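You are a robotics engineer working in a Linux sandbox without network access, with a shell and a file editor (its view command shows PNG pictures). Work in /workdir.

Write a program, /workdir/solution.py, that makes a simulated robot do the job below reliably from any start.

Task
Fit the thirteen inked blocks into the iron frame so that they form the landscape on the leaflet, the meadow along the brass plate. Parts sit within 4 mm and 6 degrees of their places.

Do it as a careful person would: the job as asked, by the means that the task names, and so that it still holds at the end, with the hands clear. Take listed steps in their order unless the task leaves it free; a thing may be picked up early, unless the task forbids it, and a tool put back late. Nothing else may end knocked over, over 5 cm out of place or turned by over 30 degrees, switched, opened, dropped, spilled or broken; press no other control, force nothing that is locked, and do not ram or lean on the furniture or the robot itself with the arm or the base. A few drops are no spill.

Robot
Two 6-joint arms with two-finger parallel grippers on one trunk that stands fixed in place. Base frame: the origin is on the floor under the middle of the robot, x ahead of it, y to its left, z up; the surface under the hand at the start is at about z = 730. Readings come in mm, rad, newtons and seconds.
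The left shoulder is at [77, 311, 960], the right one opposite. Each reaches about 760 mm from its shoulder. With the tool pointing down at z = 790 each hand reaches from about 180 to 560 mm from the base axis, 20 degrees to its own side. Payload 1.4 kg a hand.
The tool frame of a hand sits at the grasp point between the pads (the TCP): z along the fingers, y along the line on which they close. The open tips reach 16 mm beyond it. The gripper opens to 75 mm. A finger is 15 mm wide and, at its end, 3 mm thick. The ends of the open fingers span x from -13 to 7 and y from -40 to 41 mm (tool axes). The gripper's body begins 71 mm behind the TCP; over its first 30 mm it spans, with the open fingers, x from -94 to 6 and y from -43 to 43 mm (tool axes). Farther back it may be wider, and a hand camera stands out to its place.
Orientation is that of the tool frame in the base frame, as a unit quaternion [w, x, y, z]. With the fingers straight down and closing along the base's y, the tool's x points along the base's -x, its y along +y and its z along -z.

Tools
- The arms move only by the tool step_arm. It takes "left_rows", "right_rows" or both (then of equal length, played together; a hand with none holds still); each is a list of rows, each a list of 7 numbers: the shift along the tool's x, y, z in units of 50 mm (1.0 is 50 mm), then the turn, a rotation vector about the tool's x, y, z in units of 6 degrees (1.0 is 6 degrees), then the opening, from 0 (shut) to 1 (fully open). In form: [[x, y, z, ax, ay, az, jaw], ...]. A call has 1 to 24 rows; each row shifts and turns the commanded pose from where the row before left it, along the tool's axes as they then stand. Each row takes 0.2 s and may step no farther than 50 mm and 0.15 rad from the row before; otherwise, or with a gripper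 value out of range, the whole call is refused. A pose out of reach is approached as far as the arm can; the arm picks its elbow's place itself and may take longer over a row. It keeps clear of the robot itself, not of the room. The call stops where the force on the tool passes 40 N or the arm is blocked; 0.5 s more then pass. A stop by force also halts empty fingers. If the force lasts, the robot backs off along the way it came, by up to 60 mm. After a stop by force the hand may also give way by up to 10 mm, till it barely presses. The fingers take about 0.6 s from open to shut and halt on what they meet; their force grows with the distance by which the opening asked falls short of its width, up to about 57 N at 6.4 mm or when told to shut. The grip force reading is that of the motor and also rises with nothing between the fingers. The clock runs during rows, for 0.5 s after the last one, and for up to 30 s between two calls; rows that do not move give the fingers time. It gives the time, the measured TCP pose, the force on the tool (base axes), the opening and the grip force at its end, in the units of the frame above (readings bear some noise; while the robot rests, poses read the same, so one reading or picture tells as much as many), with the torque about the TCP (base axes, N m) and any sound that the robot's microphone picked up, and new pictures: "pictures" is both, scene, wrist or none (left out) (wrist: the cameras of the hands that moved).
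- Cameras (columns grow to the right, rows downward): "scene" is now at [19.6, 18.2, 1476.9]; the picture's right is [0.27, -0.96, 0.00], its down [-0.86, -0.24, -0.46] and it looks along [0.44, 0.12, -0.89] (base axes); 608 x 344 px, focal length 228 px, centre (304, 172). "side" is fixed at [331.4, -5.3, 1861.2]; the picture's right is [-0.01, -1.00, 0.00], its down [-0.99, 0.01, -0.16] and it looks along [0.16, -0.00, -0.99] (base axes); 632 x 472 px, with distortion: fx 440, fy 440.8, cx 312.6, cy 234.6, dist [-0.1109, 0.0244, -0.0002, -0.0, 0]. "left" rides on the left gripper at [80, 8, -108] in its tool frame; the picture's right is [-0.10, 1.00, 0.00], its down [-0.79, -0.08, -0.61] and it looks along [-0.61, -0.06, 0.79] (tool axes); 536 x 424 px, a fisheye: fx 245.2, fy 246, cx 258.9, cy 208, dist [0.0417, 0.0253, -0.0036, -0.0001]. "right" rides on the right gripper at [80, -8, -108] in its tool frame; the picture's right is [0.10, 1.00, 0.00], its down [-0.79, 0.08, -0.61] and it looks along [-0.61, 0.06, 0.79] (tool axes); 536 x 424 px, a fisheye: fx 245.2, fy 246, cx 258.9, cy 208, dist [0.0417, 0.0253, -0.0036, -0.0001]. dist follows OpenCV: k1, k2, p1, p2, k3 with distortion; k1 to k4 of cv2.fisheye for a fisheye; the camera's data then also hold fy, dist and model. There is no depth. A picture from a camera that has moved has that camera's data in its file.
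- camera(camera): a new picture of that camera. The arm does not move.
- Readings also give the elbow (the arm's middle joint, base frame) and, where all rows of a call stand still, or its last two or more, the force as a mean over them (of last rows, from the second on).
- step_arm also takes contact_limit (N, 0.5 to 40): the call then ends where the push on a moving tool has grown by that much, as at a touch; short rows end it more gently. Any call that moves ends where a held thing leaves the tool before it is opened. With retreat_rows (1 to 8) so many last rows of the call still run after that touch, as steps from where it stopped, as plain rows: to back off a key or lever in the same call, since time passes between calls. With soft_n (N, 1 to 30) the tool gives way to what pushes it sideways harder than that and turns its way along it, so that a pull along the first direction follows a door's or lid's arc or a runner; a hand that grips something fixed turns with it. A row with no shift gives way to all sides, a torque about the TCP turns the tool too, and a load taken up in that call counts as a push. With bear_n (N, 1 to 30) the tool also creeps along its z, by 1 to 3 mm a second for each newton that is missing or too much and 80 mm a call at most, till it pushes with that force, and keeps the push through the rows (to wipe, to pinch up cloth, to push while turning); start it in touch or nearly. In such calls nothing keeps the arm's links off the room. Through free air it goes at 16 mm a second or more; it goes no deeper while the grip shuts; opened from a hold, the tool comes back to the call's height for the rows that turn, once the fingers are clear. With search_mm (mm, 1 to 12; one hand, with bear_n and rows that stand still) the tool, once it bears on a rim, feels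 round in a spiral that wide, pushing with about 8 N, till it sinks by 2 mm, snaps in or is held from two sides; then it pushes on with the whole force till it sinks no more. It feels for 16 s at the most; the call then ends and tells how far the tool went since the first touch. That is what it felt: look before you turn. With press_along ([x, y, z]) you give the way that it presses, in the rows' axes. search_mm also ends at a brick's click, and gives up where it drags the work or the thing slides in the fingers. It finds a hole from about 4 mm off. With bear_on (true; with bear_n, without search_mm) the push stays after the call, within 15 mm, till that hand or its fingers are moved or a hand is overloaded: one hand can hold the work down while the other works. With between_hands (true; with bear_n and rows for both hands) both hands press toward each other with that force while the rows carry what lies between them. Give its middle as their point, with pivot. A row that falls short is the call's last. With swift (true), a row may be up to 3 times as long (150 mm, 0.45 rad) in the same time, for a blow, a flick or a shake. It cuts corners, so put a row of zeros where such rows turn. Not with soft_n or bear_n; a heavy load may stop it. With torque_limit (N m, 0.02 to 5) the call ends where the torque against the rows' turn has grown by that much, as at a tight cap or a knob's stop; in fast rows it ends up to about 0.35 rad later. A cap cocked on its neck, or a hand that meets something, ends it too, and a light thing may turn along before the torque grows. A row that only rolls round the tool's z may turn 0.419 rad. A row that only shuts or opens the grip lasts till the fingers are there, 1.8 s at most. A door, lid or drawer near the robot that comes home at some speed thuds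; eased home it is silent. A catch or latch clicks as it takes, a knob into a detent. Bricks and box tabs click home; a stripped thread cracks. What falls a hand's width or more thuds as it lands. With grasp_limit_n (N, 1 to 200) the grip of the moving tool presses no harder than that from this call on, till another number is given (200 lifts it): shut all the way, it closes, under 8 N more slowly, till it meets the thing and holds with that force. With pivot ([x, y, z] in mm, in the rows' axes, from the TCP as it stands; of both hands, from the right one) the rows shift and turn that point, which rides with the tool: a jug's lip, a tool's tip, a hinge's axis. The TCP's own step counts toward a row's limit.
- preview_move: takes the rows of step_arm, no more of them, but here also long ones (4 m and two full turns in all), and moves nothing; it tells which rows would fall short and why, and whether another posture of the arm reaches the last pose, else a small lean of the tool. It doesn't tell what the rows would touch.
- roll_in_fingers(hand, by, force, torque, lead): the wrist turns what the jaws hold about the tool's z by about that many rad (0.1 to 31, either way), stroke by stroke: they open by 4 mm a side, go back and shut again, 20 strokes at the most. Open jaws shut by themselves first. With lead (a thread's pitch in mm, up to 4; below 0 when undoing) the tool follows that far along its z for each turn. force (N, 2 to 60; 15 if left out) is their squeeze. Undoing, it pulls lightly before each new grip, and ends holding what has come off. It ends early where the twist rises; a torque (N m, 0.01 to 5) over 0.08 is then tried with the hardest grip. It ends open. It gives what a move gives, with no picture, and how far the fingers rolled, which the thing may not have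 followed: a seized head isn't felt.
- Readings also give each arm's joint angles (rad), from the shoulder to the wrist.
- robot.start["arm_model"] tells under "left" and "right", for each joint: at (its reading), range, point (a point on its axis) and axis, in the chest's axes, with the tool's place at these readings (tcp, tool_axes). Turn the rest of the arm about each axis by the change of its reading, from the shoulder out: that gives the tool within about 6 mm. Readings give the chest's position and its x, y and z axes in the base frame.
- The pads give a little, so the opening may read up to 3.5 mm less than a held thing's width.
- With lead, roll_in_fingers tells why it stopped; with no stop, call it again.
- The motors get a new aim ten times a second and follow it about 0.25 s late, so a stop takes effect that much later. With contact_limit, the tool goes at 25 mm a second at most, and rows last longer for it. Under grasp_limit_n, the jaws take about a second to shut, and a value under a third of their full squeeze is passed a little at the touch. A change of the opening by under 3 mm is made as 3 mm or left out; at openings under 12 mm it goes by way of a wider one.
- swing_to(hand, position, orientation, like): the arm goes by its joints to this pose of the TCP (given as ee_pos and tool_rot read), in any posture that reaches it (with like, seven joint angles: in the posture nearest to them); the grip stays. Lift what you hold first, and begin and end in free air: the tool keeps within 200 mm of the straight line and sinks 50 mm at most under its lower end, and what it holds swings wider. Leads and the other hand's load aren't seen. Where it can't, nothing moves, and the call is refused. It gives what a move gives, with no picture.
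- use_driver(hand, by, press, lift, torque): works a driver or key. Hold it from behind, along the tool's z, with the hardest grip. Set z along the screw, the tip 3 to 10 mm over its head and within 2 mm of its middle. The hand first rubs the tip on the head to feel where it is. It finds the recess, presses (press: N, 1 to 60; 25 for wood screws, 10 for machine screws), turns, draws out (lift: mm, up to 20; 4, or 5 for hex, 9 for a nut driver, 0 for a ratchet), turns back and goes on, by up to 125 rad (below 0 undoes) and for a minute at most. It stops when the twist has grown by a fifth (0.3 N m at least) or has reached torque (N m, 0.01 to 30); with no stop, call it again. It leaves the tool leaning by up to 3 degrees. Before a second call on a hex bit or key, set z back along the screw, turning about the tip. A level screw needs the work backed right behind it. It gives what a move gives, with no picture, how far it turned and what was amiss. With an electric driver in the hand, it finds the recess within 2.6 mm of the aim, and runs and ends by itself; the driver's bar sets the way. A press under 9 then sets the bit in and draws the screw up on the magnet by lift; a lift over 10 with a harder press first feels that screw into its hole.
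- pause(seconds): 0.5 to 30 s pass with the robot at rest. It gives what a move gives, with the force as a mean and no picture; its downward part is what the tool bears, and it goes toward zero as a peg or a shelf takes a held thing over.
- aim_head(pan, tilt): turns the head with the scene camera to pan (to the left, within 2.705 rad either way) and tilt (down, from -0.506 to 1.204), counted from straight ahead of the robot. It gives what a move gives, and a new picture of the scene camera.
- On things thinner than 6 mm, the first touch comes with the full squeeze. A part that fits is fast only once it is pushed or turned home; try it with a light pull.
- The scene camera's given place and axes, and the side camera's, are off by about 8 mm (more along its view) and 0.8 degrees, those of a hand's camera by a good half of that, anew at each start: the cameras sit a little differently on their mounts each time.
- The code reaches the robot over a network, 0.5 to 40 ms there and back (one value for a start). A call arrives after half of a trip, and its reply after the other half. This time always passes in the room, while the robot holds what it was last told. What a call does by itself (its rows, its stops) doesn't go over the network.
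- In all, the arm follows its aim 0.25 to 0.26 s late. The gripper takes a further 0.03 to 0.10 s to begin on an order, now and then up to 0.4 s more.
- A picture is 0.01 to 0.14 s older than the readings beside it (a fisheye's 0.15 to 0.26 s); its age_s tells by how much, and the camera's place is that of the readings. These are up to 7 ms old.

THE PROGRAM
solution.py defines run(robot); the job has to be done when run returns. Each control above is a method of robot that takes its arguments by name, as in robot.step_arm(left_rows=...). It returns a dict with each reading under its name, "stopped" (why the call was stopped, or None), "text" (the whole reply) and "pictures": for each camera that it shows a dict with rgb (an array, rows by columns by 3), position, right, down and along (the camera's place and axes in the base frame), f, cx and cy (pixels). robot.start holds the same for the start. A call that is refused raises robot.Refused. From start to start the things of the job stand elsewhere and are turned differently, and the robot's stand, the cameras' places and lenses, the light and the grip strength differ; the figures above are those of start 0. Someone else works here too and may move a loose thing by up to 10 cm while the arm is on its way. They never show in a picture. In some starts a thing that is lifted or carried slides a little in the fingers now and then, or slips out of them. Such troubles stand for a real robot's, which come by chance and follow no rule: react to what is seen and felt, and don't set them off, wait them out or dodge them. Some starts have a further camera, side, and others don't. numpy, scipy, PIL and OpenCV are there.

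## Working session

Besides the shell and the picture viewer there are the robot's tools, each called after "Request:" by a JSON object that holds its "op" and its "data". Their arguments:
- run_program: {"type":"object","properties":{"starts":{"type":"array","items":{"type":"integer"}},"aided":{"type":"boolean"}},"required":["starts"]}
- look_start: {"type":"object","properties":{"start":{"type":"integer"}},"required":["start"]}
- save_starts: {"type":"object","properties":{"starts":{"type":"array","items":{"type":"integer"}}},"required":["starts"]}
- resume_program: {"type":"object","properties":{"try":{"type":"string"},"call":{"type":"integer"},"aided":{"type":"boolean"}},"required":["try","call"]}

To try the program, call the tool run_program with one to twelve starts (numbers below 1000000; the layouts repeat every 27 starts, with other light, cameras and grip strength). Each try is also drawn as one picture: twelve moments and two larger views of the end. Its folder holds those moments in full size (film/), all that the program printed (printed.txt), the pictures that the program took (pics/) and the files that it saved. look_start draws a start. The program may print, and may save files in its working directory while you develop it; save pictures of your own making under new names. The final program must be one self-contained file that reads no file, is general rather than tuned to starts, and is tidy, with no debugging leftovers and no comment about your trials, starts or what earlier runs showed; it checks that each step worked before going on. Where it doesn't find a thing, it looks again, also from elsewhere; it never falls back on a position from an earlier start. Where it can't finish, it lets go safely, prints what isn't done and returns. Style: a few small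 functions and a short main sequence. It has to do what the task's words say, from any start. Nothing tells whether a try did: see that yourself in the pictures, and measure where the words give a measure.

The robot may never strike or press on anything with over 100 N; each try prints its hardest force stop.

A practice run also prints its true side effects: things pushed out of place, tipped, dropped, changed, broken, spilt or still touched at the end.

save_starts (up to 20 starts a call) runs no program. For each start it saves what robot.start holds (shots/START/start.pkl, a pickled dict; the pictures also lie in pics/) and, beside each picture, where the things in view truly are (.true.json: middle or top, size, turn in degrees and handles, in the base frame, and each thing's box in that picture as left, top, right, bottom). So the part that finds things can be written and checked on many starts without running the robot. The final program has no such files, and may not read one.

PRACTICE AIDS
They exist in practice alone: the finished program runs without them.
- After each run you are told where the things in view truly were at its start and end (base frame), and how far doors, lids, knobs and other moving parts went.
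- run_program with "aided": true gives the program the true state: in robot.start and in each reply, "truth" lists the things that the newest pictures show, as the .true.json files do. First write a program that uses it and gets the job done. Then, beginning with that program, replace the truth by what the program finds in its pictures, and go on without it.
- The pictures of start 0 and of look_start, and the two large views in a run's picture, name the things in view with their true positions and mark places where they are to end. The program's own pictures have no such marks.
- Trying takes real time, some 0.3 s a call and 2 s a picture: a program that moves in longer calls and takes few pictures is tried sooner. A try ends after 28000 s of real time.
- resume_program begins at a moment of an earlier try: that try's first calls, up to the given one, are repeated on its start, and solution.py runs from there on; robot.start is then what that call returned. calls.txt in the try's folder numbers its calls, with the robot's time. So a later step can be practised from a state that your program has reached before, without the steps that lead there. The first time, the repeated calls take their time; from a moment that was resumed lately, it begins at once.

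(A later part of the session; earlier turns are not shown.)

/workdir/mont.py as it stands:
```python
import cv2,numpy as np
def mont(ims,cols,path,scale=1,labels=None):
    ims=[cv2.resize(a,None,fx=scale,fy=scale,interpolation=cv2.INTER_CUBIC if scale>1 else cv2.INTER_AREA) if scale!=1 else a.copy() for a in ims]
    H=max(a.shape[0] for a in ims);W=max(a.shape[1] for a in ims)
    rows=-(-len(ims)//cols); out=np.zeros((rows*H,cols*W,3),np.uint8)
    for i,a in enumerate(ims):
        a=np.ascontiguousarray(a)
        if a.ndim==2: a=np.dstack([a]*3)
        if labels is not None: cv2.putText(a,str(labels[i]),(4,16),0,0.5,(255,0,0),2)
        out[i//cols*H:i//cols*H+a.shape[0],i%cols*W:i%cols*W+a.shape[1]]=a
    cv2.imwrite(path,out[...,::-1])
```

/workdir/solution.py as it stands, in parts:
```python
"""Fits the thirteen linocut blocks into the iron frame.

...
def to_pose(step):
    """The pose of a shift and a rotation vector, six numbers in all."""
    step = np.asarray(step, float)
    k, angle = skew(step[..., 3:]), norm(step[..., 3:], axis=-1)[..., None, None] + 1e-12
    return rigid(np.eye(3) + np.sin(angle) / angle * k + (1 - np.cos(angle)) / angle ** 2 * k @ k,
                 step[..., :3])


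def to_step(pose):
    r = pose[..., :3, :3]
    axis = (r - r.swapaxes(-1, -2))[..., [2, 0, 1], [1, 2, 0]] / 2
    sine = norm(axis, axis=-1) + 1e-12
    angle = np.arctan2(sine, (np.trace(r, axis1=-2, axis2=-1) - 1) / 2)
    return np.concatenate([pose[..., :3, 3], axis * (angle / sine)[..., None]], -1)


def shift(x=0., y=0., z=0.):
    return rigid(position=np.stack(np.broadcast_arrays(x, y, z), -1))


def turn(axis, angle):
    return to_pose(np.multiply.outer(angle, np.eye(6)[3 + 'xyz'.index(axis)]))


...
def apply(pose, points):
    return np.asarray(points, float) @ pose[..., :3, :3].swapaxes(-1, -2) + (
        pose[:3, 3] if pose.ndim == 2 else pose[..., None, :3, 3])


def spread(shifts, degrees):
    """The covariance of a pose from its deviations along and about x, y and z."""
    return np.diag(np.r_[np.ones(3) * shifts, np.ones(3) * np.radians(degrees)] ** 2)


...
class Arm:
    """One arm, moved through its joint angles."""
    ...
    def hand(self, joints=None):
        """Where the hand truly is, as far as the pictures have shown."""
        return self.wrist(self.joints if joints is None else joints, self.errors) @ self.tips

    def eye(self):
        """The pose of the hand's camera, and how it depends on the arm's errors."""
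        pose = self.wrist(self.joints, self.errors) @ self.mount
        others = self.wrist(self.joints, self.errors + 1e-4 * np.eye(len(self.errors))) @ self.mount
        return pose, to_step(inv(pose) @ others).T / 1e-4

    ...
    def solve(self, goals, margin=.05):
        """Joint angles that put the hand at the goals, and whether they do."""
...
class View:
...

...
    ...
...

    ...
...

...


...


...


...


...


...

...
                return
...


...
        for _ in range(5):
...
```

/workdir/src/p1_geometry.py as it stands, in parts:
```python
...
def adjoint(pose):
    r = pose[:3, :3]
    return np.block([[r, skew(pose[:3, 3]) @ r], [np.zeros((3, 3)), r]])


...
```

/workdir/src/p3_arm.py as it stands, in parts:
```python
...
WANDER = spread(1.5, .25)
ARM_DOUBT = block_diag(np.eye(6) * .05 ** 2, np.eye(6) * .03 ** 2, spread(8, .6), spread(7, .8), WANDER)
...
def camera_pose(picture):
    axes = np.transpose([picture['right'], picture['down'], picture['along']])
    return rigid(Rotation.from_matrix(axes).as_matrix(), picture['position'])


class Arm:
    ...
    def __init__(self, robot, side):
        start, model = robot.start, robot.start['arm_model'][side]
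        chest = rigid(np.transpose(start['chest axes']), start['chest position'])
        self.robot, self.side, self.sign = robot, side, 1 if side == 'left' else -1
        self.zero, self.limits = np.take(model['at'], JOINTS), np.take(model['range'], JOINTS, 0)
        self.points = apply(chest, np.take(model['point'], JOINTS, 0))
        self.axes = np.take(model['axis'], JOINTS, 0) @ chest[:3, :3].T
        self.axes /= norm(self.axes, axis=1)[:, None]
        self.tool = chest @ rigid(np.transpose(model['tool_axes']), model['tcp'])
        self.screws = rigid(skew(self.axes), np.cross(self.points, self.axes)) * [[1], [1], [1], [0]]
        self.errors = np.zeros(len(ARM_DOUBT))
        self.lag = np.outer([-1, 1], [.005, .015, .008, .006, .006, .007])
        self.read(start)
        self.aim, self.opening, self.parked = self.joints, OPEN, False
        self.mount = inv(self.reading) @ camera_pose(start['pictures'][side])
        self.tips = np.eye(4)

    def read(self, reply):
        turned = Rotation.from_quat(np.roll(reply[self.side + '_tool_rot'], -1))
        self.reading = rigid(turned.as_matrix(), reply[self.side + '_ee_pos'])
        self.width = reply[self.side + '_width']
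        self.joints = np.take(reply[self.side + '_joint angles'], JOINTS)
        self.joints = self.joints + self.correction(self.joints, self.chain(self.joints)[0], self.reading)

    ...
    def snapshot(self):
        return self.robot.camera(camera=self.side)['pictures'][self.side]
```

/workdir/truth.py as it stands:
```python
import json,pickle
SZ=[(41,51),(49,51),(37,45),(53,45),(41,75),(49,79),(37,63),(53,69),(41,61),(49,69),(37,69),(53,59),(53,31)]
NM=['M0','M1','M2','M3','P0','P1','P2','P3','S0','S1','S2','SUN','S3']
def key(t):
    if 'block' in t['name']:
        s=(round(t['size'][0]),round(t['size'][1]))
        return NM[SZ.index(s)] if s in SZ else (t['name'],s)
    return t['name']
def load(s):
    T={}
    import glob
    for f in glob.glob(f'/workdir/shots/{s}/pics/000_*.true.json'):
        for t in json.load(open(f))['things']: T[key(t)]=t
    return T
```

View /workdir/v/a.png

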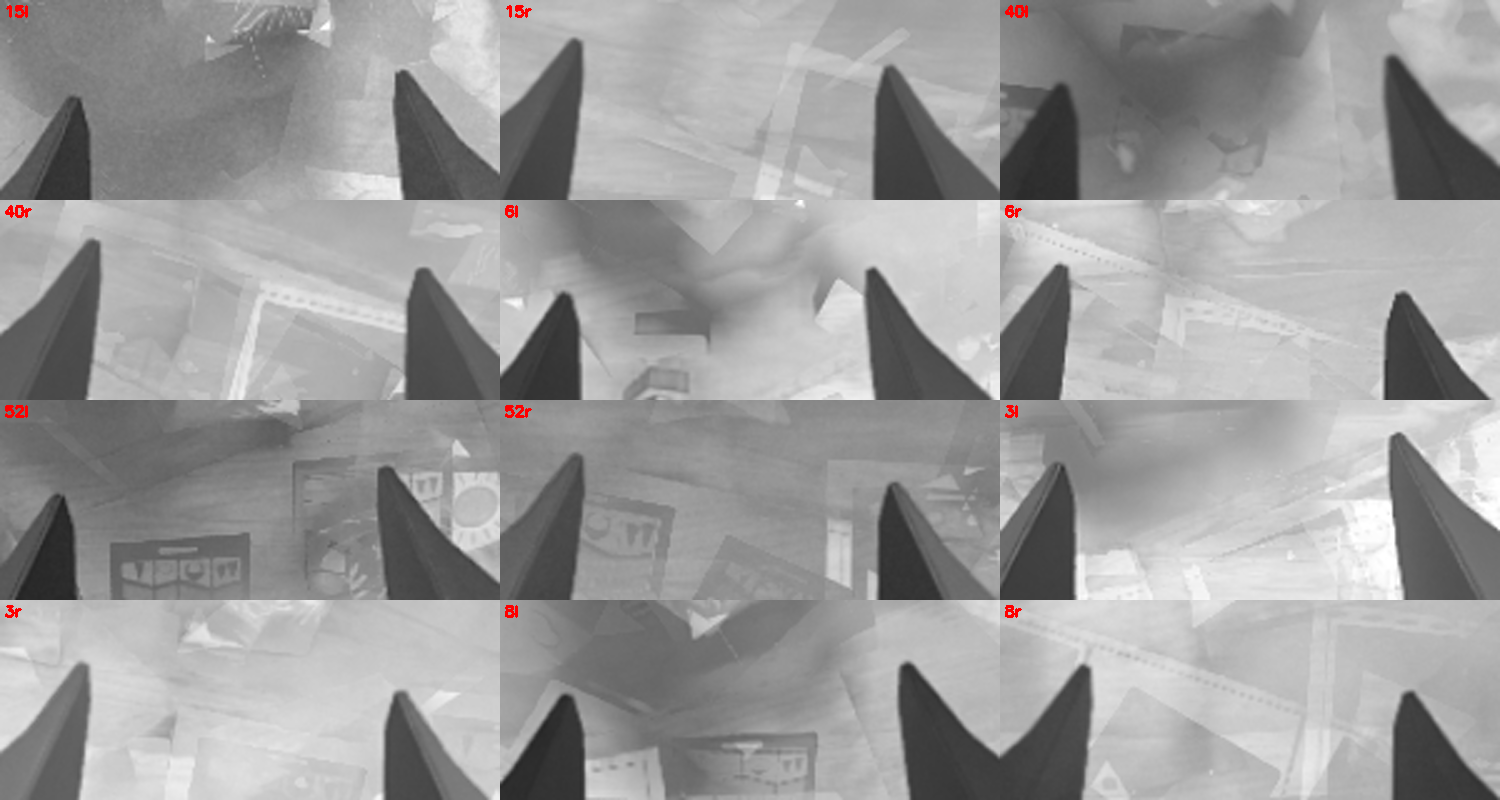

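```bash
cd /workdir/src && cat > p2_shapes.py <<'EOF'

# ---------------------------------------------------------------- the puzzle

# Frame axes: x along the brass plate, y away from it, origin in the middle of the underside.
COLUMNS = np.array([0, 42, 92, 130, 184]) - 92.
HORIZONS = np.array([[0] * 5, [40, 52, 36, 46, 30], [88, 116, 80, 100, 66], [150] * 5]) - 75.
SUN_TOP = np.array([126, 118]) - 75.
HEIGHT, FLOOR, WALL = 22., 5., 16.
BRASS = (-30, 30, -86.5, -78)
TABLE, TOPS = 730., 757.
# Hue range, least saturation and least value of each ink.
INKS = {'meadow': (75, 135, .25, .15), 'mountain': (255, 310, .2, .12),
        'sky': (190, 228, .25, .2), 'sun': (36, 60, .5, .3)}


def rectangle(left, right, bottom, top):
    return np.array([[left, bottom], [right, bottom], [right, top], [left, top]], float)


def at_height(outline, z):
    return np.c_[outline, np.full(len(outline), z)]


def outward(outline):
    along = np.roll(outline, -1, 0) - outline
    return np.c_[along[:, 1], -along[:, 0]] / norm(along, axis=1)[:, None]


def prism(outline, low, high):
    """A convex solid as rows of outward normal and distance."""
    normals = outward(outline)
    return np.vstack([np.c_[at_height(normals, 0), (normals * outline).sum(1)], [0, 0, 1, high], [0, 0, -1, -low]])


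def edge_points(starts, ends, weight, gap):
    """Points along edges, as rows of place, direction and weight."""
    rows = []
    for a, b in zip(starts, ends):
        length = norm(b - a)
        rows += [[*(a + (b - a) * t / length), *((b - a) / length), weight]
                 for t in np.linspace(2.5, length - 2.5, max(2, int(length / gap)))]
    return np.array(rows)


def rim(outline, z, weight, gap):
    corners = at_height(outline, z)
    return edge_points(corners, np.roll(corners, -1, 0), weight, gap)


class Block:
    """One block. Its axes are the frame's, with the origin in the middle of its inked face."""

    def __init__(self, ink, column, below, above):
        corners = np.c_[COLUMNS[[column, column + 1, column + 1, column]], [*below, *above[::-1]]]
        corners += .3 * np.array([[1, 1], [-1, 1], [-1, -1], [1, -1]])
        self.name, self.ink, self.column = f'{ink} block {column + 1}', ink, column
        self.outline = corners - corners.mean(0)
        self.home = shift(*corners.mean(0), FLOOR + HEIGHT)
        self.solids = [prism(self.outline, -HEIGHT, 0)]
        self.edges = np.vstack([rim(self.outline, 0, 1, 3), rim(self.outline, -HEIGHT, .4, 4),
                                edge_points(at_height(self.outline, -HEIGHT), at_height(self.outline, -2), .4, 4)])


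class Frame:
    name = 'frame'
    outline, inner = rectangle(-106.3, 106.3, -89.3, 89.3), rectangle(-92.3, 92.3, -75.3, 75.3)

    def __init__(self):
        self.solids = [prism(np.array([self.outline[i - 1], self.outline[i], self.inner[i], self.inner[i - 1]]), 0, WALL)
                       for i in range(4)]
        self.edges = np.vstack([rim(self.outline, WALL, 1, 5), rim(self.inner, WALL, .7, 5), rim(self.outline, 0, .4, 6),
                                rim(self.inner, FLOOR, .4, 6), rim(rectangle(*BRASS), WALL + 1, .7, 4)])


def puzzle():
    """The blocks in the leaflet's order, row by row, each row from its right end."""
    blocks = []
    for row, ink in enumerate(['meadow', 'mountain', 'sky']):
        for column in 3, 2, 1, 0:
            below, above = HORIZONS[row:row + 2, column:column + 2]
            if (row, column) == (2, 3):
                blocks.append(Block('sun', column, below, SUN_TOP))
                below = SUN_TOP
            blocks.append(Block(ink, column, below, above))
    return blocks


BLOCKS, FRAME = puzzle(), Frame()

EOF
cat > p4_vision.py <<'EOF'

# ---------------------------------------------------------------- pictures

NUDGES = to_pose(np.vstack([np.zeros(6), np.eye(6) * 1e-4]))


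class View:
    """One picture; free marks the pixels that show the room rather than the hand."""

    def __init__(self, picture):
        self.lens = picture
        self.rgb = cv2.GaussianBlur(picture['rgb'].astype(np.float32), (0, 0), .6)
        self.centre = np.array([picture['cx'], picture['cy']])
        self.focus = np.array([picture['f'], picture.get('fy', picture['f'])])
        self.free = np.zeros(self.rgb.shape[:2], np.uint8)
        self.free[3:-3, 3:-3] = 1

    def radius(self, angle):
        k = self.lens.get('dist', np.zeros(4))
        if self.lens.get('model') == 'fisheye':
            return angle * np.polyval([*k[3::-1], 1], np.minimum(angle, 1.6) ** 2)
        slope = np.tan(np.minimum(angle, 1.2))
        return slope * np.polyval([k[1], k[0], 1], slope ** 2)

    def project(self, points):
        off = norm(points[..., :2], axis=-1, keepdims=True) + 1e-9
        return self.centre + self.focus * points[..., :2] / off * self.radius(np.arctan2(off, points[..., 2:]))

    def rays(self, pixels):
        flat, angles = (pixels - self.centre) / self.focus, np.linspace(0, 1.2, 300)
        off = norm(flat, axis=-1, keepdims=True) + 1e-9
        angle = np.interp(off, self.radius(angles), angles)
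        return np.concatenate([flat / off * np.sin(angle), np.cos(angle)], -1)

    def on_level(self, eye, pixels, z):
        rays = self.rays(pixels) @ eye[:3, :3].T
        return eye[:3, 3] + rays * (z - eye[2, 3]) / np.minimum(rays[..., 2:], -1e-3)

    def pixels(self, poses, points):
        """Where points of a thing show, and how that changes with its pose."""
        shown = self.project(apply(poses[..., None, :, :] @ NUDGES, points))
        return shown[..., 0, :, :], np.moveaxis(shown[..., 1:, :, :] - shown[..., :1, :, :], -3, -1) / 1e-4

    def sample(self, image, pixels, mode=cv2.INTER_LINEAR):
        flat = pixels.reshape(len(pixels), -1, 2).astype(np.float32)
        return cv2.remap(image, flat, None, mode).reshape(pixels.shape[:-1] + image.shape[2:])

    def is_free(self, pixels):
        return self.sample(self.free, pixels, cv2.INTER_NEAREST) > 0

    def mask_hand(self, hand, width, margin):
        """Rule out the fingers and the gripper's body; hand is its pose in the camera's axes."""
        taken = np.ones_like(self.free)
        cv2.circle(taken, self.centre.astype(int), int(1.14 * self.focus[0]), 0, -1)
        taken[int(self.project(apply(hand, [[0, 0, -48]]))[0, 1]):] = 1
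        for side in 1, -1:
            corners = self.project(apply(hand, (FINGER + [0, width / 2, 0]) * [1, side, 1]))
            cv2.fillConvexPoly(taken, cv2.convexHull(corners.round().astype(np.int32)), 1)
        self.free[cv2.dilate(taken, np.ones((2 * margin + 1,) * 2, np.uint8)) > 0] = 0

    def patches(self, least):
        """The inked patches of at least so many pixels: ink, outline, and whether it is whole."""
        hue, saturation, value = cv2.split(cv2.cvtColor(self.rgb / 255, cv2.COLOR_RGB2HSV))
        inside = cv2.erode(self.free, np.ones((3, 3), np.uint8))
        for ink, (low, high, pale, dark) in INKS.items():
            mask = ((hue > low) & (hue < high) & (saturation > pale) & (value > dark)) * self.free
            mask = cv2.morphologyEx(mask, cv2.MORPH_CLOSE, np.ones((3, 3), np.uint8))
            for outline in cv2.findContours(mask, cv2.RETR_EXTERNAL, cv2.CHAIN_APPROX_NONE)[0]:
                hull = cv2.convexHull(outline)
                if cv2.contourArea(hull) >= least and len(hull) >= 4:
                    yield ink, hull, inside[outline[:, 0, 1], outline[:, 0, 0]].mean() > .9


FINGER = np.array([[3, 0, 16], [3, 3, 16], [-6, 0, 16], [-14, 0, 2], [-45, 0, -50], [7, 0, -50], [7, 40, -50], [7, 6, 0]])


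def hidden(points, eye, solid):
    """Which of the points the convex solid hides from the eye."""
    room, speed = solid[:, 3] - .3 - solid[:, :3] @ eye, (points - eye) @ solid[:, :3].T
    part = room / np.where(np.abs(speed) < 1e-9, 1e-9, speed)
    return np.where(speed < 0, part, 0).max(1) < np.minimum(np.where(speed >= 0, part, 1).min(1), 1)


def visible_edges(view, thing, pose, others):
    points = apply(pose, thing.edges[:, :3])
    shown = view.is_free(view.project(points))
    for other, place in {**others, thing: pose}.items():
        if norm(place[:3, 3] - pose[:3, 3]) < 220:
            back = inv(place)
            for solid in other.solids:
                shown &= ~hidden(apply(back, points), back[:3, 3], solid)
    return thing.edges[shown]


def contrast(view, pixels, normals, steps):
    """How sharply the colour changes across an edge, at these steps to its side."""
    along = np.multiply.outer([-1.5, 0, 1.5], normals[:, ::-1] * [1, -1]).transpose(1, 0, 2)
    spots = pixels[:, None, None] + steps[:, None, None] * normals[:, None, None] + along[:, None]
    before, after = (view.sample(view.rgb, spots + side * normals[:, None, None]).mean(2) for side in (-.6, .6))
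    return norm(after - before, axis=-1) / np.sqrt((after + before).mean(-1) / 2 + 20)


def edge_lines(view, pose, edges):
    pixels, slopes = view.pixels(pose, edges[:, :3])
    along = np.einsum('nij,nj->ni', slopes[..., :3], edges[:, 3:6])
    normals = along[:, ::-1] * [-1, 1] / norm(along, axis=1)[:, None]
    return pixels, normals, np.einsum('ni,nij->nj', normals, slopes)


def edge_offsets(view, pixels, normals, reach):
    """How far aside the picture shows each edge point, and how clearly (0 to 1)."""
    steps = np.arange(-reach - .5, reach + .6, .5)
    change = contrast(view, pixels, normals, steps)
    before, here, after = change[:, :-2], change[:, 1:-1], change[:, 2:]
    merit = ((here >= before) & (here > after)) * np.sqrt(here) * np.exp(-(steps[1:-1] / reach) ** 2)
    best = np.arange(len(merit)), merit.argmax(1)
    fine = (before - after)[best] / np.minimum((before - 2 * here + after)[best], -1e-6) / 4
    clear = (merit[best] > 0) * np.clip((here[best] - .2) / .8, 0, 1)
    return steps[1:-1][best[1]] + np.clip(fine, -.5, .5), clear


class Sighting:
    """A thing's pose in a camera's axes, fitted to its edges in one picture."""

    def __init__(self, view, thing, start, expected, doubt, others):
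        self.thing, self.pose, self.match, self.shown = thing, start, 0., 0.
        belief = inv(doubt)
        for reach in 4, 3, 2, 2:
            edges = visible_edges(view, thing, self.pose, others)
            main = edges[:, 6] == 1
            if main.sum() < 10:
                self.match = 0.
                return
            pixels, normals, slopes = edge_lines(view, self.pose, edges)
            offsets, clear = edge_offsets(view, pixels, normals, reach)
            back, step = to_step(inv(self.pose) @ expected), np.zeros(6)
            for scale in reach * np.array([.6, .4, .3, .25]):
                weights = edges[:, 6] * clear / (1 + ((offsets - slopes @ step) / scale) ** 2)
                self.information = 2 * slopes.T @ (slopes * weights[:, None])
                step = np.linalg.solve(self.information + belief, 2 * slopes.T @ (weights * offsets) + belief @ back)
            self.pose = self.pose @ to_pose(step)
            agree = clear * np.exp(-((offsets - slopes @ step) / .8) ** 2)
            self.match, self.shown = agree[main].mean(), main.sum() / (thing.edges[:, 6] == 1).sum()
            self.score = np.average(agree, weights=edges[:, 6]) - .01 * (back - step) @ belief @ (back - step)


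def recognise(view, eye, doubt, ink, hull, choices, others):
    """Sightings of the blocks that an inked patch may be, the likeliest first."""
    corners = cv2.approxPolyN(hull.astype(np.float32), 4).reshape(4, 2)
    flat = view.on_level(eye, corners, TOPS)[:, :2] @ [1, 1j]
    if np.imag(np.conj(flat[1] - flat[0]) * (flat[2] - flat[1])) < 0:
        corners, flat = corners[::-1], flat[::-1]
    guesses = []
    for block in (block for block in choices if block.ink == ink):
        order = (np.arange(4)[:, None] + np.arange(4)) % 4
        yaws = np.angle((flat[order] - flat.mean()) @ (block.outline @ [1, -1j]))
        expected = inv(eye) @ shift(flat.mean().real, flat.mean().imag, TOPS) @ turn('z', yaws)
        poses, belief = expected, inv(doubt)
        for _ in range(5):
            pixels, slopes = view.pixels(poses, at_height(block.outline, 0))
            miss, slopes = (corners[order] - pixels).reshape(4, 8, 1), slopes.reshape(4, 8, 6)
            back, across = to_step(inv(poses) @ expected)[..., None], slopes.swapaxes(1, 2)
            poses = poses @ to_pose(np.linalg.solve(across @ slopes + belief, across @ miss + belief @ back)[..., 0])
        costs = (miss ** 2).sum((1, 2)) + (back * (belief @ back)).sum((1, 2))
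        guesses += [(costs[i], block, poses[i], expected[i]) for i in range(4)]
    guesses.sort(key=lambda guess: guess[0])
    sightings = [Sighting(view, block, pose, expected, doubt, others)
                 for cost, block, pose, expected in guesses[:4] if cost < min(guesses[0][0] + 40, 150)]
    return sorted((s for s in sightings if s.match > 0), key=lambda s: -s.score)

EOF
cat > ../build.sh <<'EOF'
#!/bin/bash
# usage: build.sh [extra dev files]
cd /workdir/src && cat p[0-9]_*.py "$@" > ../solution.py
EOF
chmod +x ../build.sh; ../build.sh; cd ..
cat > dev.py <<'EOF'
import pickle,json,glob,sys,time
from solution import *
import truth
from mont import mont
np.set_printoptions(precision=2,suppress=True,linewidth=200)
SHORT=dict(zip(BLOCKS,'M3 M2 M1 M0 P3 P2 P1 P0 SUN S3 S2 S1 S0'.split())); SHORT[FRAME]='F'
BY={v:k for k,v in SHORT.items()}
def true_poses(tr):
    W={}
    for t in tr:
        k=truth.key(t)
        if k=='iron frame': W[FRAME]=shift(*t['centre'][:2],t['centre'][2]-8.3)@turn('z',np.radians(t['yaw']))
        elif k in BY:
            b=BY[k]; c=(b.outline.min(0)+b.outline.max(0))/2
            W[b]=shift(*t['centre'])@turn('z',np.radians(t['yaw']))@shift(-c[0],-c[1],11)
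    return W
def tilts(tr): return {BY[truth.key(t)]:t['tilt'] for t in tr if truth.key(t) in BY}
class Fake:
    def __init__(s,start): s.start=start
def draw(view,sights,scale=2,colour=(255,0,0)):
    im=cv2.resize(view.lens['rgb'],None,fx=scale,fy=scale,interpolation=cv2.INTER_CUBIC)
    m=cv2.resize(view.free,None,fx=scale,fy=scale,interpolation=cv2.INTER_NEAREST)
    im[cv2.Canny(m*255,50,100)>0]=(0,255,255)
    for thing,pose,label in sights:
        E=visible_edges(view,thing,pose,{t:p for t,p,_ in sights})
        for u in view.project(apply(pose,E[:,:3])): cv2.circle(im,tuple(((u+.5)*scale-.5).round().astype(int)),1,colour,-1)
        u=view.project(pose[:3,3][None])[0]*scale; cv2.putText(im,label,(int(u[0])-20,int(u[1])),0,.45,(255,255,255),2);cv2.putText(im,label,(int(u[0])-20,int(u[1])),0,.45,(0,0,0),1)
    return im
STARTS=[3,6,8,12,15,19,26,31,40,47,50,52]
EOF
cat > b1.py <<'EOF'
from dev import *
R=[];t0=time.time();ims=[]
for s in STARTS:
    st,tr,LOG=pickle.load(open(f'runs/006_start{s}/log.pkl','rb')); W=true_poses(tr); TL=tilts(tr)
    arms={h:Arm(Fake(st),h) for h in('left','right')}
    for k,e in enumerate(LOG[1:],1):
        a=arms[e['side']];a.joints=e['joints'];eye=a.eye()[0]
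        v=View(e['pic']);v.mask_hand(inv(a.mount),75,8);S=[]
        for ink,hull,whole in v.patches(120):
            if not whole: continue
            ss=recognise(v,eye,spread([40,40,20],[12,12,40]),ink,hull,BLOCKS,{})
            if not ss: continue
            b=ss[0];P=eye@b.pose
            near=min((x for x in W if x is not FRAME and x.ink==ink),key=lambda x:norm(W[x][:2,3]-P[:2,3]),default=None)
            d=norm(W[near][:2,3]-P[:2,3]) if near else 999
            yaw=abs(np.degrees(to_step(inv(W[near])@P)[5])) if near else 0
            ok=near is b.thing and d<70 and yaw<20
            alt=[x for x in ss[1:] if x.thing is not b.thing or norm(to_step(inv(x.pose)@b.pose)[3:])>1]
            R.append((s,k,SHORT[b.thing],SHORT.get(near),ok,d,b.match,b.score,b.score-(alt[0].score if alt else 0),norm(b.pose[:3,3]),TL.get(near,0),P[2,3]))
            S.append((b.thing,b.pose,f'{SHORT[b.thing]} {b.match:.2f} {b.score:.2f}'))
        if s==15 and k in(2,7,9,12): ims.append(draw(v,S,1.5)[:500])
mont(ims,2,'v/a.png')
print(time.time()-t0,len(R),sum(r[4] for r in R))
G=np.array([r[6:10] for r in R if r[4]]);print('good pct',np.percentile(G,[1,5,25,50,95],axis=0))
B=sorted((r for r in R if not r[4]),key=lambda r:-r[7])
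for r in B[:25]: print(r[:4],np.array(r[5:]))
EOF
python3 b1.py
```

```text
21.91474747657776 924 558
good pct [[  0.78   0.74   0.01 199.37]
 [  0.85   0.82   0.04 207.03]
 [  0.92   0.88   0.13 233.78]
 [  0.94   0.91   0.21 276.48]
 [  0.98   0.96   0.94 518.23]]
(50, 12, 'M2', 'M0') [ 10.03   0.97   0.94   0.02 203.08   0.   768.63]
(47, 3, 'S3', 'S3') [  7.42   0.89   0.86   0.05 475.09   0.   760.98]
(15, 14, 'P1', 'P2') [ 49.14   0.96   0.84   0.   572.49   0.   755.3 ]
(12, 5, 'P0', 'P2') [ 14.71   0.93   0.82   0.   329.16   0.   732.  ]
(6, 3, 'M0', 'M1') [  5.93   0.88   0.82   0.04 586.75   0.   747.39]
(8, 9, 'S3', 'S3') [  1.57   0.9    0.82   0.11 443.36   0.   754.36]
(8, 6, 'P0', 'P2') [ 14.57   0.91   0.81   0.03 354.54   0.   744.11]
(3, 13, 'P1', 'P3') [130.66   0.91   0.81   0.03 716.11   0.   752.96]
(40, 6, 'P0', 'P2') [ 28.5    0.82   0.77   0.01 449.4    0.   750.4 ]
(40, 11, 'P2', 'P0') [  3.94   0.79   0.77   0.17 221.86   0.   778.08]
(26, 6, 'M1', 'M0') [ 52.95   0.81   0.77   0.03 581.17   0.   747.42]
(8, 14, 'P1', 'P2') [ 29.67   0.9    0.76   0.12 494.85   0.   752.77]
(8, 5, 'M0', 'M1') [ 68.18   0.87   0.75   0.06 673.35   0.   779.54]
(50, 15, 'SUN', 'SUN') [689.46   0.92   0.74   0.27 712.57   0.   753.48]
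(26, 15, 'SUN', 'SUN') [678.37   0.91   0.73   0.22 668.06   0.   746.75]
(6, 14, 'P0', 'P2') [ 45.08   0.84   0.73   0.01 515.15   0.   786.66]
(52, 8, 'S2', 'S3') [256.76   0.86   0.72   0.09 776.27   0.   764.85]
(8, 12, 'S2', 'S0') [279.47   0.82   0.72   0.1  696.11   0.   753.53]
(31, 10, 'S2', 'S0') [293.38   0.87   0.72   0.13 729.69   0.   759.09]
(52, 10, 'S2', 'S3') [ 41.88   0.81   0.71   0.15 516.03   0.   731.29]
(12, 2, 'S1', 'S0') [ 43.92   0.81   0.71   0.12 451.91   0.   751.37]
(15, 5, 'M1', 'M3') [ 12.54   0.72   0.7    0.19 248.53   0.   741.37]
(3, 6, 'S0', 'S3') [502.41   0.76   0.68   0.07 604.86   0.   762.46]
(3, 7, 'M1', 'M1') [ 62.46   0.83   0.68   0.08 440.58   0.   728.59]
(6, 4, 'P2', 'P0') [ 32.43   0.78   0.67   0.03 390.19   0.   770.29]
```

View /workdir/v/a.png

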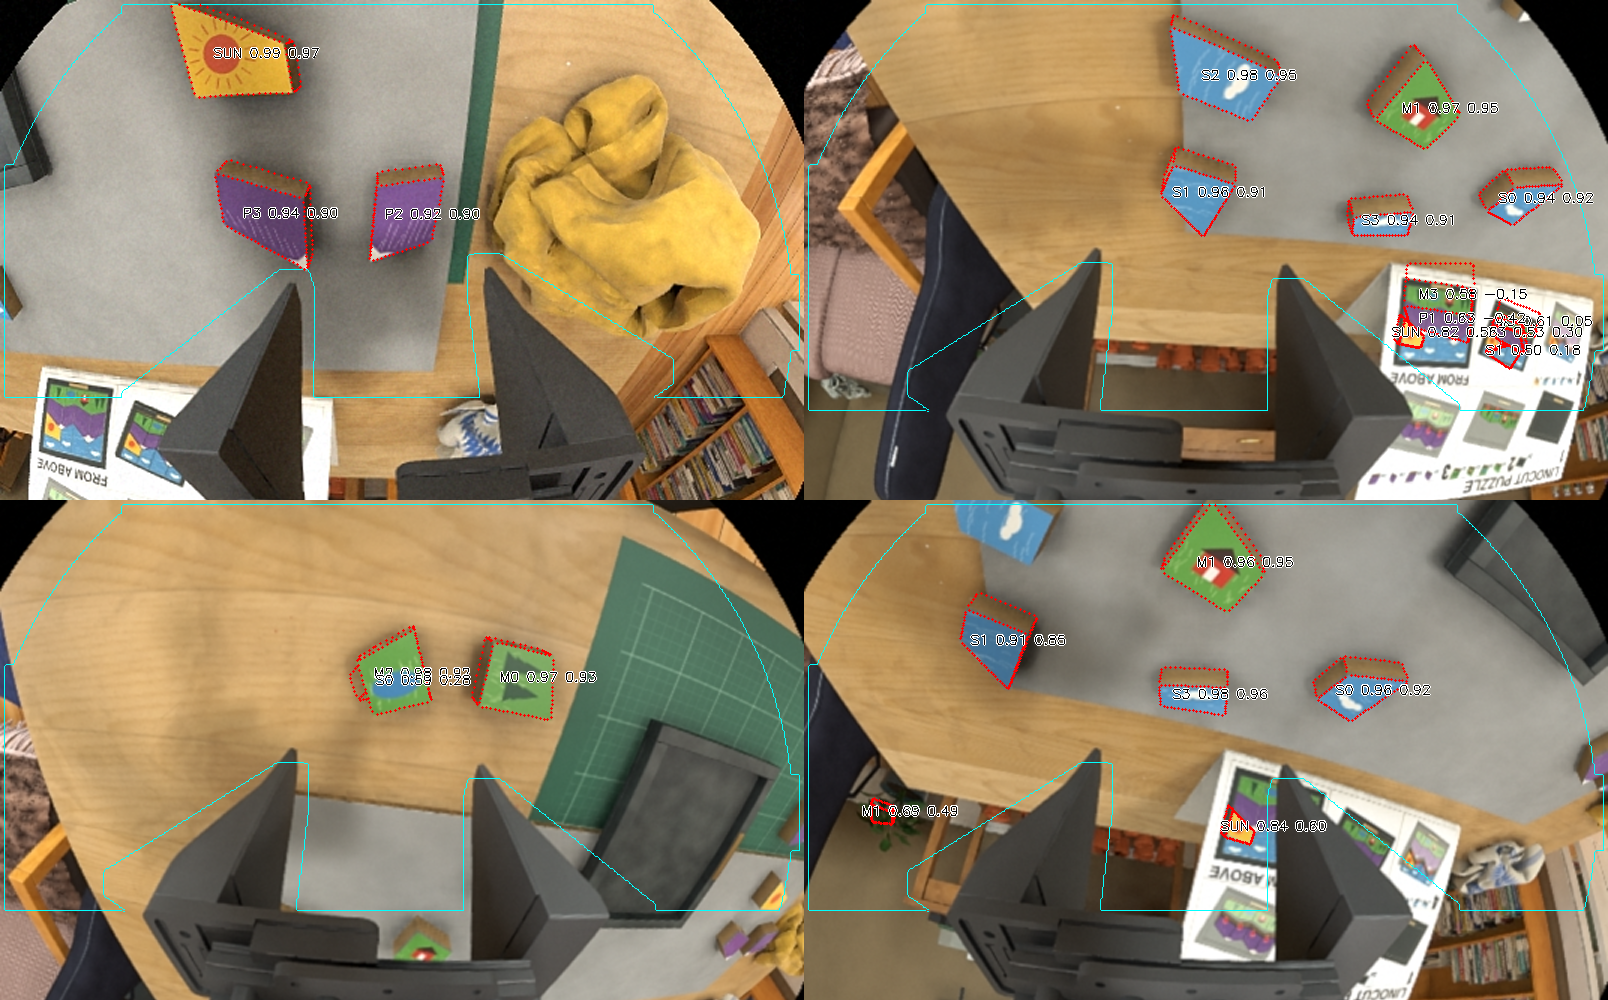

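```bash
cd /workdir/src && cat >> p4_vision.py <<'EOF'

def track(view, thing, expected, doubt, others):
    """The best sighting of a thing near where it is expected."""
    edges = visible_edges(view, thing, expected, others)
    starts = [expected]
    if len(edges) >= 10:
        pixels, normals, slopes = edge_lines(view, expected, edges)
        table = np.minimum(contrast(view, pixels, normals, np.arange(-30., 31)), 2) * edges[:, 6:]
        table = cv2.GaussianBlur(table, (7, 1), 1.2)
        draws = np.random.default_rng(0).normal(size=(4000, 6)) * np.linspace(.3, 1.5, 4000)[:, None]
        draws = draws @ np.linalg.cholesky(doubt).T
        merit = table[np.arange(len(edges)), np.clip(draws @ slopes.T + 30.5, 0, 60).astype(int)].sum(1)
        starts += list(expected @ to_pose(draws[np.argsort(-merit)[:5]]))
    return max((Sighting(view, thing, start, expected, doubt, others) for start in starts), key=lambda s: s.score)


def brass_lead(view, pose):
    """How much more like brass the plate's place looks than the wall across from it."""
    plate = at_height(np.c_[np.linspace(-25, 25, 11), np.full(11, np.mean(BRASS[2:]))], WALL + 1)
    pixels = view.project(apply(pose, [plate, plate * [-1, -1, 1]]))
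    colours, free = view.sample(view.rgb, pixels), view.is_free(pixels)
    gold = ((colours[..., 0] - colours[..., 2]) / (colours.mean(-1) + 30) * free).sum(1) / (free.sum(1) + .1)
    return gold[0] - gold[1]


def outline_frame(view, eye):
    """The frame's rough pose: where a ring of its size is darkest against its surroundings."""
    xs, ys = np.arange(120., 800, 3), np.arange(-400., 400, 3)
    pixels = view.project(apply(inv(eye), np.dstack(np.broadcast_arrays(xs[:, None], ys, TOPS - 10))))
    light, free = view.sample(view.rgb, pixels).max(2), view.is_free(pixels)
    usual = np.median(light[free])
    light = np.where(free, np.clip(light / usual, .5, .9), .8)
    grid, best = np.dstack(np.mgrid[-53:54, -53:54]) * 3., []
    for yaw in np.radians(np.arange(0, 180, 3)):
        beyond = (np.abs(grid @ turn('z', yaw)[:2, :2]) - FRAME.outline[2]).max(2)
        outside, ring = np.abs(beyond - 9) < 6, np.abs(beyond + 7) < 6
        merit = cv2.filter2D(light, -1, outside / outside.sum() - ring / ring.sum())[40:-40, 40:-40]
        i, j = np.unravel_index(merit.argmax(), merit.shape)
        best.append((merit[i, j], xs[i + 40], ys[j + 40], yaw))
    merit, x, y, yaw = max(best)
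    return shift(x, y, TOPS - 19) @ turn('z', yaw)


def find_tips(arm, views):
    """Where the fingertips sit against the camera, from pictures with the hand open."""
    light = np.log(np.percentile([view.rgb.max(2) for view in views], 80, axis=0).astype(np.float32) + 10)
    wedge = cv2.fillConvexPoly(np.ones((25, 25), np.float32), np.int32([[11, 7], [13, 7], [16, 15], [16, 24], [0, 24]]), 0)
    rays = []
    for side in -1, 1:
        u, v = views[0].project(apply(inv(arm.mount), [TIP * [1, side, 1]]))[0].astype(int)
        merit = cv2.matchTemplate(light[v - 37:v + 48, u - 42:u + 43], wedge[:, ::-side].copy(), cv2.TM_CCOEFF_NORMED)
        peak = cv2.minMaxLoc(cv2.resize(merit, None, fx=9, fy=9, interpolation=cv2.INTER_CUBIC))[3]
        rays.append(arm.mount[:3, :3] @ views[0].rays((np.array(peak) - 4) / 9 + [u - 30, v - 30]))
    lengths = np.linalg.lstsq(np.c_[-rays[0], rays[1]], [0, 2 * TIP[1], 0])[0]
    return shift(*arm.mount[:3, 3] + lengths @ rays / 2 - TIP * [1, 0, 1])


TIP = np.array([2., 38.5, 16.])

EOF
sed -i 's/self.thing, self.pose, self.match, self.shown = thing, start, 0., 0./self.thing, self.pose, self.match, self.shown, self.score = thing, start, 0., 0., -9./; s/                self.match = 0.$/                self.match, self.score = 0., -9./' p4_vision.py
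../build.sh; cd ..; cat > b2.py <<'EOF'
from dev import *
Tp=[]
for s in STARTS:
    st,tr,LOG=pickle.load(open(f'runs/006_start{s}/log.pkl','rb')); W=true_poses(tr)
    v=View(LOG[0]['pic']);eye=camera_pose(LOG[0]['pic']);t=time.time();F=outline_frame(v,eye);t=time.time()-t
    g=track(v,FRAME,inv(eye)@F,spread([4,4,6],[2,2,2]),{})
    b=brass_lead(v,inv(eye)@F);b2=brass_lead(v,g.pose)
    if b2<0: F=F@turn('z',np.pi)
    e=to_step(inv(W[FRAME])@F)
    out=[]
    for h in('left','right'):
        a=Arm(Fake(st),h); V=[View(e['pic']) for e in LOG if e['side']==h]
        Tp.append(find_tips(a,V)[:3,3]*[1,a.sign,1]);out+=[Tp[-1],find_tips(a,V[-4:])[:3,3]*[1,a.sign,1]-Tp[-1]]
    print(s,'%.1f'%t,e[:3].round(),np.degrees(e[5]).round(),'brass %.2f %.2f m %.2f'%(b,b2,g.match),*[x.round(1) for x in out])
print(np.mean(Tp,0),np.std(Tp,0), np.mean(Tp,0)@a.mount[:3,:3])
EOF
python3 b2.py
```

```text
3 0.3 [12.  8.  0.] -1.0 brass -0.36 -0.39 m 0.90 [14.1 -0.3 -3.8] [-0.6 -0.  -0.7] [ 3.8 -0.6 -0.6] [ 0.1 -0.  -0.1]
6 0.3 [ 8. -7.  0.] 0.0 brass -0.44 -0.45 m 0.93 [ 0.9 -4.2  2.3] [-0.1  0.   0.1] [ 8.6  1.7 -8.5] [ 0.1 -0.  -0.1]
8 0.3 [ 5. 14.  0.] 0.0 brass 0.37 0.37 m 0.93 [ 8.5  0.9 -9.6] [-0.1 -0.1 -0.1] [ 5.6 -2.1 -3.7] [ 0.2  0.1 -0.3]
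12 0.3 [-15.  -4.   0.] 0.0 brass -0.41 -0.37 m 0.92 [-1.4 -2.7 -4.6] [-0.1 -0.   0.1] [13.4  0.3 -9.6] [-0.  -0.   0.1]
15 0.3 [-5. 13.  0.] 4.0 brass -0.15 -0.40 m 0.91 [ 4.4  1.3 -5.2] [0. 0. 0.] [10.2  1.8  6.2] [0. 0. 0.]
19 0.3 [-0. -3.  0.] 0.0 brass -0.33 -0.27 m 0.95 [ 1.  -0.1 -1.2] [-0.  -0.   0.1] [11.5  5.4 -6. ] [-0.1 -0.  -0. ]
26 0.3 [-0.  6.  0.] -1.0 brass -0.35 -0.28 m 0.91 [-7.9  0.4  3.7] [ 0.  -0.1 -0. ] [3.4 3.4 1.1] [ 0.  0. -0.]
31 0.4 [-11. -16.   0.] 0.0 brass -0.42 -0.29 m 0.94 [ 7.7 -0.5 -9.4] [ 0.8 -0.1  0.2] [ 12.2   3.7 -10.4] [-2.8 -0.4  0.3]
40 0.3 [-10. -16.   0.] 0.0 brass -0.30 -0.44 m 0.94 [ 8.7 -1.2 -5. ] [-0. -0. -0.] [12.3 -4.  -2.6] [-0.1 -0.  -0.2]
47 0.3 [ 5. -7.  0.] 0.0 brass -0.43 -0.47 m 0.97 [ 4.   3.5 -6.7] [-0.1  0.   0.1] [ 3.3  2.7 -4. ] [-0.2 -0.2  0.1]
50 0.3 [12. 10.  0.] 2.0 brass 0.38 0.43 m 0.90 [ 14.1   3.2 -10. ] [ 0.5  0.1 -1. ] [ 2.4 -1.5 -1.6] [-0.5 -0.1  0.5]
52 0.3 [ 8. 12.  0.] 4.0 brass 0.33 0.35 m 0.92 [ 4.  -2.8 -4.6] [ 0.1 -0.  -0.1] [5.  0.4 1.6] [-0.   0.  -0.2]
[ 6.25  0.37 -3.84] [5.31 2.48 4.52] [ 0.99 -2.54 -6.82]
```

```bash
cd /workdir/src && cat > p5_scene.py <<'EOF'

# ---------------------------------------------------------------- the scene

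LOOSE = spread([40, 40, 12], [10, 10, 40])
SIGHTING_ERROR = spread(.2, .2)


class Scene:
    """Where the things are and how the arms err, kept up to date by a Kalman filter."""

    def __init__(self, robot):
        self.robot, self.arms = robot, [Arm(robot, 'left'), Arm(robot, 'right')]
        owners, sizes = [*self.arms, FRAME, *BLOCKS], [len(ARM_DOUBT)] * 2 + [6] * (len(BLOCKS) + 1)
        self.slots = {owner: slice(end - size, end) for owner, size, end in zip(owners, sizes, np.cumsum(sizes))}
        self.doubt = block_diag(ARM_DOUBT, ARM_DOUBT, *[LOOSE] * (len(BLOCKS) + 1))
        self.poses, self.seated = {}, []
        self.last_seen_from = {arm: arm.joints for arm in self.arms}

    def look(self, arm):
        view = View(arm.snapshot())
        margin = 3 if arm.tips_known else 12
        view.mask_hand(inv(arm.mount) @ arm.tips, arm.width, margin)
        if not arm.tips_known:
            arm.open_views.append(view)
        keep = .97 * np.exp(-norm(arm.joints - self.last_seen_from[arm]) / .5)
        rest = slice(self.slots[arm].stop - 6, self.slots[arm].stop)
        self.last_seen_from[arm] = arm.joints
        arm.errors[-6:] *= keep
        self.doubt[rest] *= keep
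        self.doubt[:, rest] *= keep
        self.doubt[rest, rest] += (1 - keep ** 2) * WANDER
        for thing in self.poses:
            self.unsettle(thing, spread(.1, .05))
        return view

    def unsettle(self, thing, doubt):
        self.doubt[self.slots[thing], self.slots[thing]] += doubt

    def put(self, thing, pose, doubt):
        """Start afresh with a thing at this pose."""
        slot = self.slots[thing]
        self.doubt[slot], self.doubt[:, slot] = 0, 0
        self.doubt[slot, slot], self.poses[thing] = doubt, pose

    def expect(self, arm, thing):
        """A thing's pose in the arm's camera, its covariance, and its Jacobian by the state."""
        eye, slopes = arm.eye()
        pose, jacobian = inv(eye) @ self.poses[thing], np.zeros((6, len(self.doubt)))
        jacobian[:, self.slots[arm]], jacobian[:, self.slots[thing]] = -adjoint(inv(pose)) @ slopes, np.eye(6)
        return pose, jacobian @ self.doubt @ jacobian.T, jacobian

    def learn(self, arm, sighting):
        """Take a sighting in, unless it is far from what was expected."""
        pose, doubt, jacobian = self.expect(arm, sighting.thing)
        miss = to_step(inv(pose) @ sighting.pose)
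        weight = inv(doubt + SIGHTING_ERROR + inv(sighting.information + 1e-6 * np.eye(6)))
        if miss @ weight @ miss > 40:
            return False
        link = self.doubt @ jacobian.T
        change = link @ weight @ miss
        self.doubt -= link @ weight @ link.T
        self.doubt = (self.doubt + self.doubt.T) / 2
        for each in self.arms:
            each.errors += change[self.slots[each]]
        for thing in self.poses:
            self.poses[thing] = self.poses[thing] @ to_pose(change[self.slots[thing]])
        return True

    def seen_by(self, arm):
        back = inv(arm.eye()[0])
        return {thing: back @ pose for thing, pose in self.poses.items()}

    def spot_blocks(self, arm, view):
        """Take in the loose blocks that a picture shows plainly."""
        loose = [block for block in BLOCKS if block not in self.seated]
        for ink, hull, whole in view.patches(300):
            eye = arm.eye()[0]
            if not whole or norm(view.on_level(eye, hull.mean(0), TOPS) - eye[:3, 3]) > 350:
                continue
            best, *rivals = recognise(view, eye, LOOSE, ink, hull, loose, {}) or [None]
            if best is None or best.score < .78:
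                continue
            block, pose = best.thing, eye @ best.pose
            if block in self.poses and self.learn(arm, best):
                continue
            if all(best.score > rival.score + .04 for rival in rivals):
                for other in loose:
                    if other in self.poses and norm((self.poses[other] - pose)[:3, 3]) < 20:
                        del self.poses[other]
                level = shift(*pose[:2, 3], TOPS) @ turn('z', np.arctan2(pose[1, 0], pose[0, 0]))
                self.put(block, level, LOOSE)
                self.learn(arm, best)

    def follow(self, arm, view, thing, extra=0., cover={}):
        """Find a known thing in a picture again; gives the sighting if it is a good one."""
        pose, doubt, _ = self.expect(arm, thing)
        sighting = track(view, thing, pose, doubt + spread(.4, .4) + extra, {**self.seen_by(arm), **cover})
        if sighting.match > .6 and sighting.shown > .2:
            self.unsettle(thing, extra)
            if self.learn(arm, sighting):
                return sighting

EOF
python3 - <<'EOF'
s=open('p3_arm.py').read()
s=s.replace("        self.tips = np.eye(4)\n","        self.tips, self.tips_known, self.open_views = np.eye(4), False, []\n")
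open('p3_arm.py','w').write(s)
EOF
../build.sh; cd ..; cat > b3.py <<'EOF'
from dev import *
ims=[]
for s in STARTS:
    st,tr,LOG=pickle.load(open(f'runs/006_start{s}/log.pkl','rb')); W=true_poses(tr); TL=tilts(tr)
    S=Scene(Fake(st)); arms={a.side:a for a in S.arms}
    v=View(LOG[0]['pic']);eye=camera_pose(LOG[0]['pic']);F=outline_frame(v,eye)
    g=track(v,FRAME,inv(eye)@F,spread([4,4,6],[2,2,2]),{})
    F=eye@g.pose@turn('z',np.pi*(brass_lead(v,g.pose)<0))
    S.put(FRAME,F,spread([12,12,10],[2,2,2]))
    inn=[];fr=[];t=time.time()
    for k,e in enumerate(LOG[1:],1):
        a=arms[e['side']];a.joints=e['joints'];a.snapshot=lambda:e['pic']
        v=S.look(a); pre=S.seen_by(a); S.spot_blocks(a,v); post=S.seen_by(a)
        if len(a.open_views)>=5 and not a.tips_known: a.tips=find_tips(a,a.open_views);a.tips_known=True
        d=[norm((pre[b]-post[b])[:3,3]) for b in pre if b is not FRAME and norm(post[b][:3,3])<280 and post[b][2,3]>100]
        inn.append(max(d) if d else 0)
        if e['frame']:
            p0=S.expect(a,FRAME)[0]; g=S.follow(a,v,FRAME); fr.append((g.match,g.shown,norm((p0-g.pose)[:3,3])) if g else (0,0,0))
            if s in(15,40,52): ims.append(draw(v,[(b,p,SHORT[b]) for b,p in S.seen_by(a).items()],1.3)[:450])
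    E=np.array([to_step(S.poses[b])[:3]-to_step(W[b])[:3] for b in S.poses]); 
    A=np.array([np.degrees(to_step(inv(W[b])@S.poses[b])[3:]) for b in S.poses if TL.get(b,0)==0])
    print(s,'%.1fs'%(time.time()-t),'missing',[SHORT[b] for b in BLOCKS if b not in S.poses],'pos',E.mean(0).round(1),E.std(0).round(1),'ang',np.abs(A).max(0).round(1),'frame',np.array(fr).ravel())
    print('    inn',np.round(inn,1))
mont(ims,2,'v/a.png')
EOF
python3 b3.py
```

```text
3 1.4s missing [] pos [-7.  -2.4 -1.8] [2.  1.3 3.6] ang [1.6 1.7 0.8] frame [ 0.76  0.86 24.81  0.78  1.    5.55]
    inn [ 0.   0.   6.6  4.5  0.   4.7  7.2  0.   0.   5.3 22.1  2.9  7.5  6.5  0. ]
6 1.5s missing [] pos [-5.8 -5.4  2.4] [1.3 0.8 2.8] ang [9.6 1.6 0.8] frame [0.74 1.   5.06 0.88 0.97 3.04]
    inn [0.  0.  7.7 4.5 3.  1.8 0.  0.  5.2 0.2 7.  8.7 6.  3.2 1.2]
8 1.2s missing ['M3'] pos [-4.4  8.7 -3. ] [4.2 3.1 3.5] ang [1.9 1.5 1.3] frame [ 0.75  0.97 15.73  0.89  0.91  2.69]
    inn [ 0.  12.9 12.9  8.3  9.4  6.2  0.   0.   0.   0.   1.9  2.   3.2  3.   0. ]
12 1.5s missing [] pos [-2.  -1.5 -1.9] [3.5 1.3 1.3] ang [1.7 1.8 1.2] frame [ 0.83  0.96 16.31  0.81  1.    8.03]
    inn [0.  0.4 7.6 6.1 3.6 0.  0.  0.  0.  0.3 3.3 3.1 0.4 4.8 0. ]
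15 1.6s missing ['M3'] pos [-11.3   1.8  -0.5] [3.1 1.8 3.8] ang [4.4 6.2 1.1] frame [ 0.81  0.97  7.04  0.83  0.95 19.7 ]
    inn [ 0.   0.   4.8 20.4 10.5  0.   0.  10.   0.   5.3  4.1  5.7  5.1  9.4  0. ]
19 1.5s missing ['M3'] pos [-1.7 -5.9 -1.7] [3.1 3.2 2.6] ang [1.5 1.3 1.6] frame [ 0.86  1.    5.88  0.83  1.   10.67]
    inn [ 0.   0.   8.4  9.3  2.8  0.   0.   0.  12.3  0.5  0.   7.4 10.4 10.   0. ]
26 1.6s missing ['M3'] pos [-3.6 -1.8 -1.6] [3. 2. 1.] ang [1.3 2.1 1.3] frame [ 0.83  1.    6.77  0.89  0.97 10.83]
    inn [ 0.   0.   7.7  5.9  3.6  0.   0.   0.6 11.4  7.8  3.3  8.2  4.7  9.1  3.2]
31 1.5s missing [] pos [-14.9  -0.7  -1.8] [1.9 1.7 3.5] ang [2.4 1.  0.8] frame [ 0.92  1.   24.73  0.86  0.97  6.81]
    inn [ 0.   0.  14.1  7.4  8.   3.9  4.9  0.6  0.   0.2  0.   7.2  5.4  4.1  1.2]
40 1.3s missing [] pos [-6.6 -0.6 -2.6] [2.9 2.5 4.1] ang [2.4 2.8 0.8] frame [ 0.85  0.99 19.08  0.79  1.   19.29]
    inn [ 0.   0.1  3.5  3.3  3.8  0.7  0.   0.   0.   0.6  3.5  8.7 11.2  3.6  0. ]
47 1.6s missing ['M3'] pos [-4.8 -7.  -2.5] [3.9 2.5 3. ] ang [1.5 1.6 1.6] frame [ 0.76  0.97 15.08  0.74  1.    4.59]
    inn [0.  0.  4.1 6.1 9.8 4.2 0.  0.  0.  2.6 0.  1.2 5.7 2.1 4.6]
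50 1.7s missing ['M3', 'M0'] pos [-6.8  0.8 -2.5] [0.9 1.6 2.1] ang [1.3 2.3 1.4] frame [ 0.81  0.88 26.12  0.79  1.    5.  ]
    inn [0.  0.  4.1 3.8 3.4 0.  0.  0.  7.3 5.7 6.1 0.  3.  7.2 0. ]
52 1.5s missing [] pos [-4.5  0.   1. ] [1.8 1.9 3.3] ang [3.4 7.9 2.1] frame [ 0.74  0.94 28.21  0.7   0.97 10.7 ]
    inn [ 0.   0.3  4.7 10.9  0.1  0.1  1.1  0.  11.  20.3  0.   6.   8.9  7.9  0. ]
```

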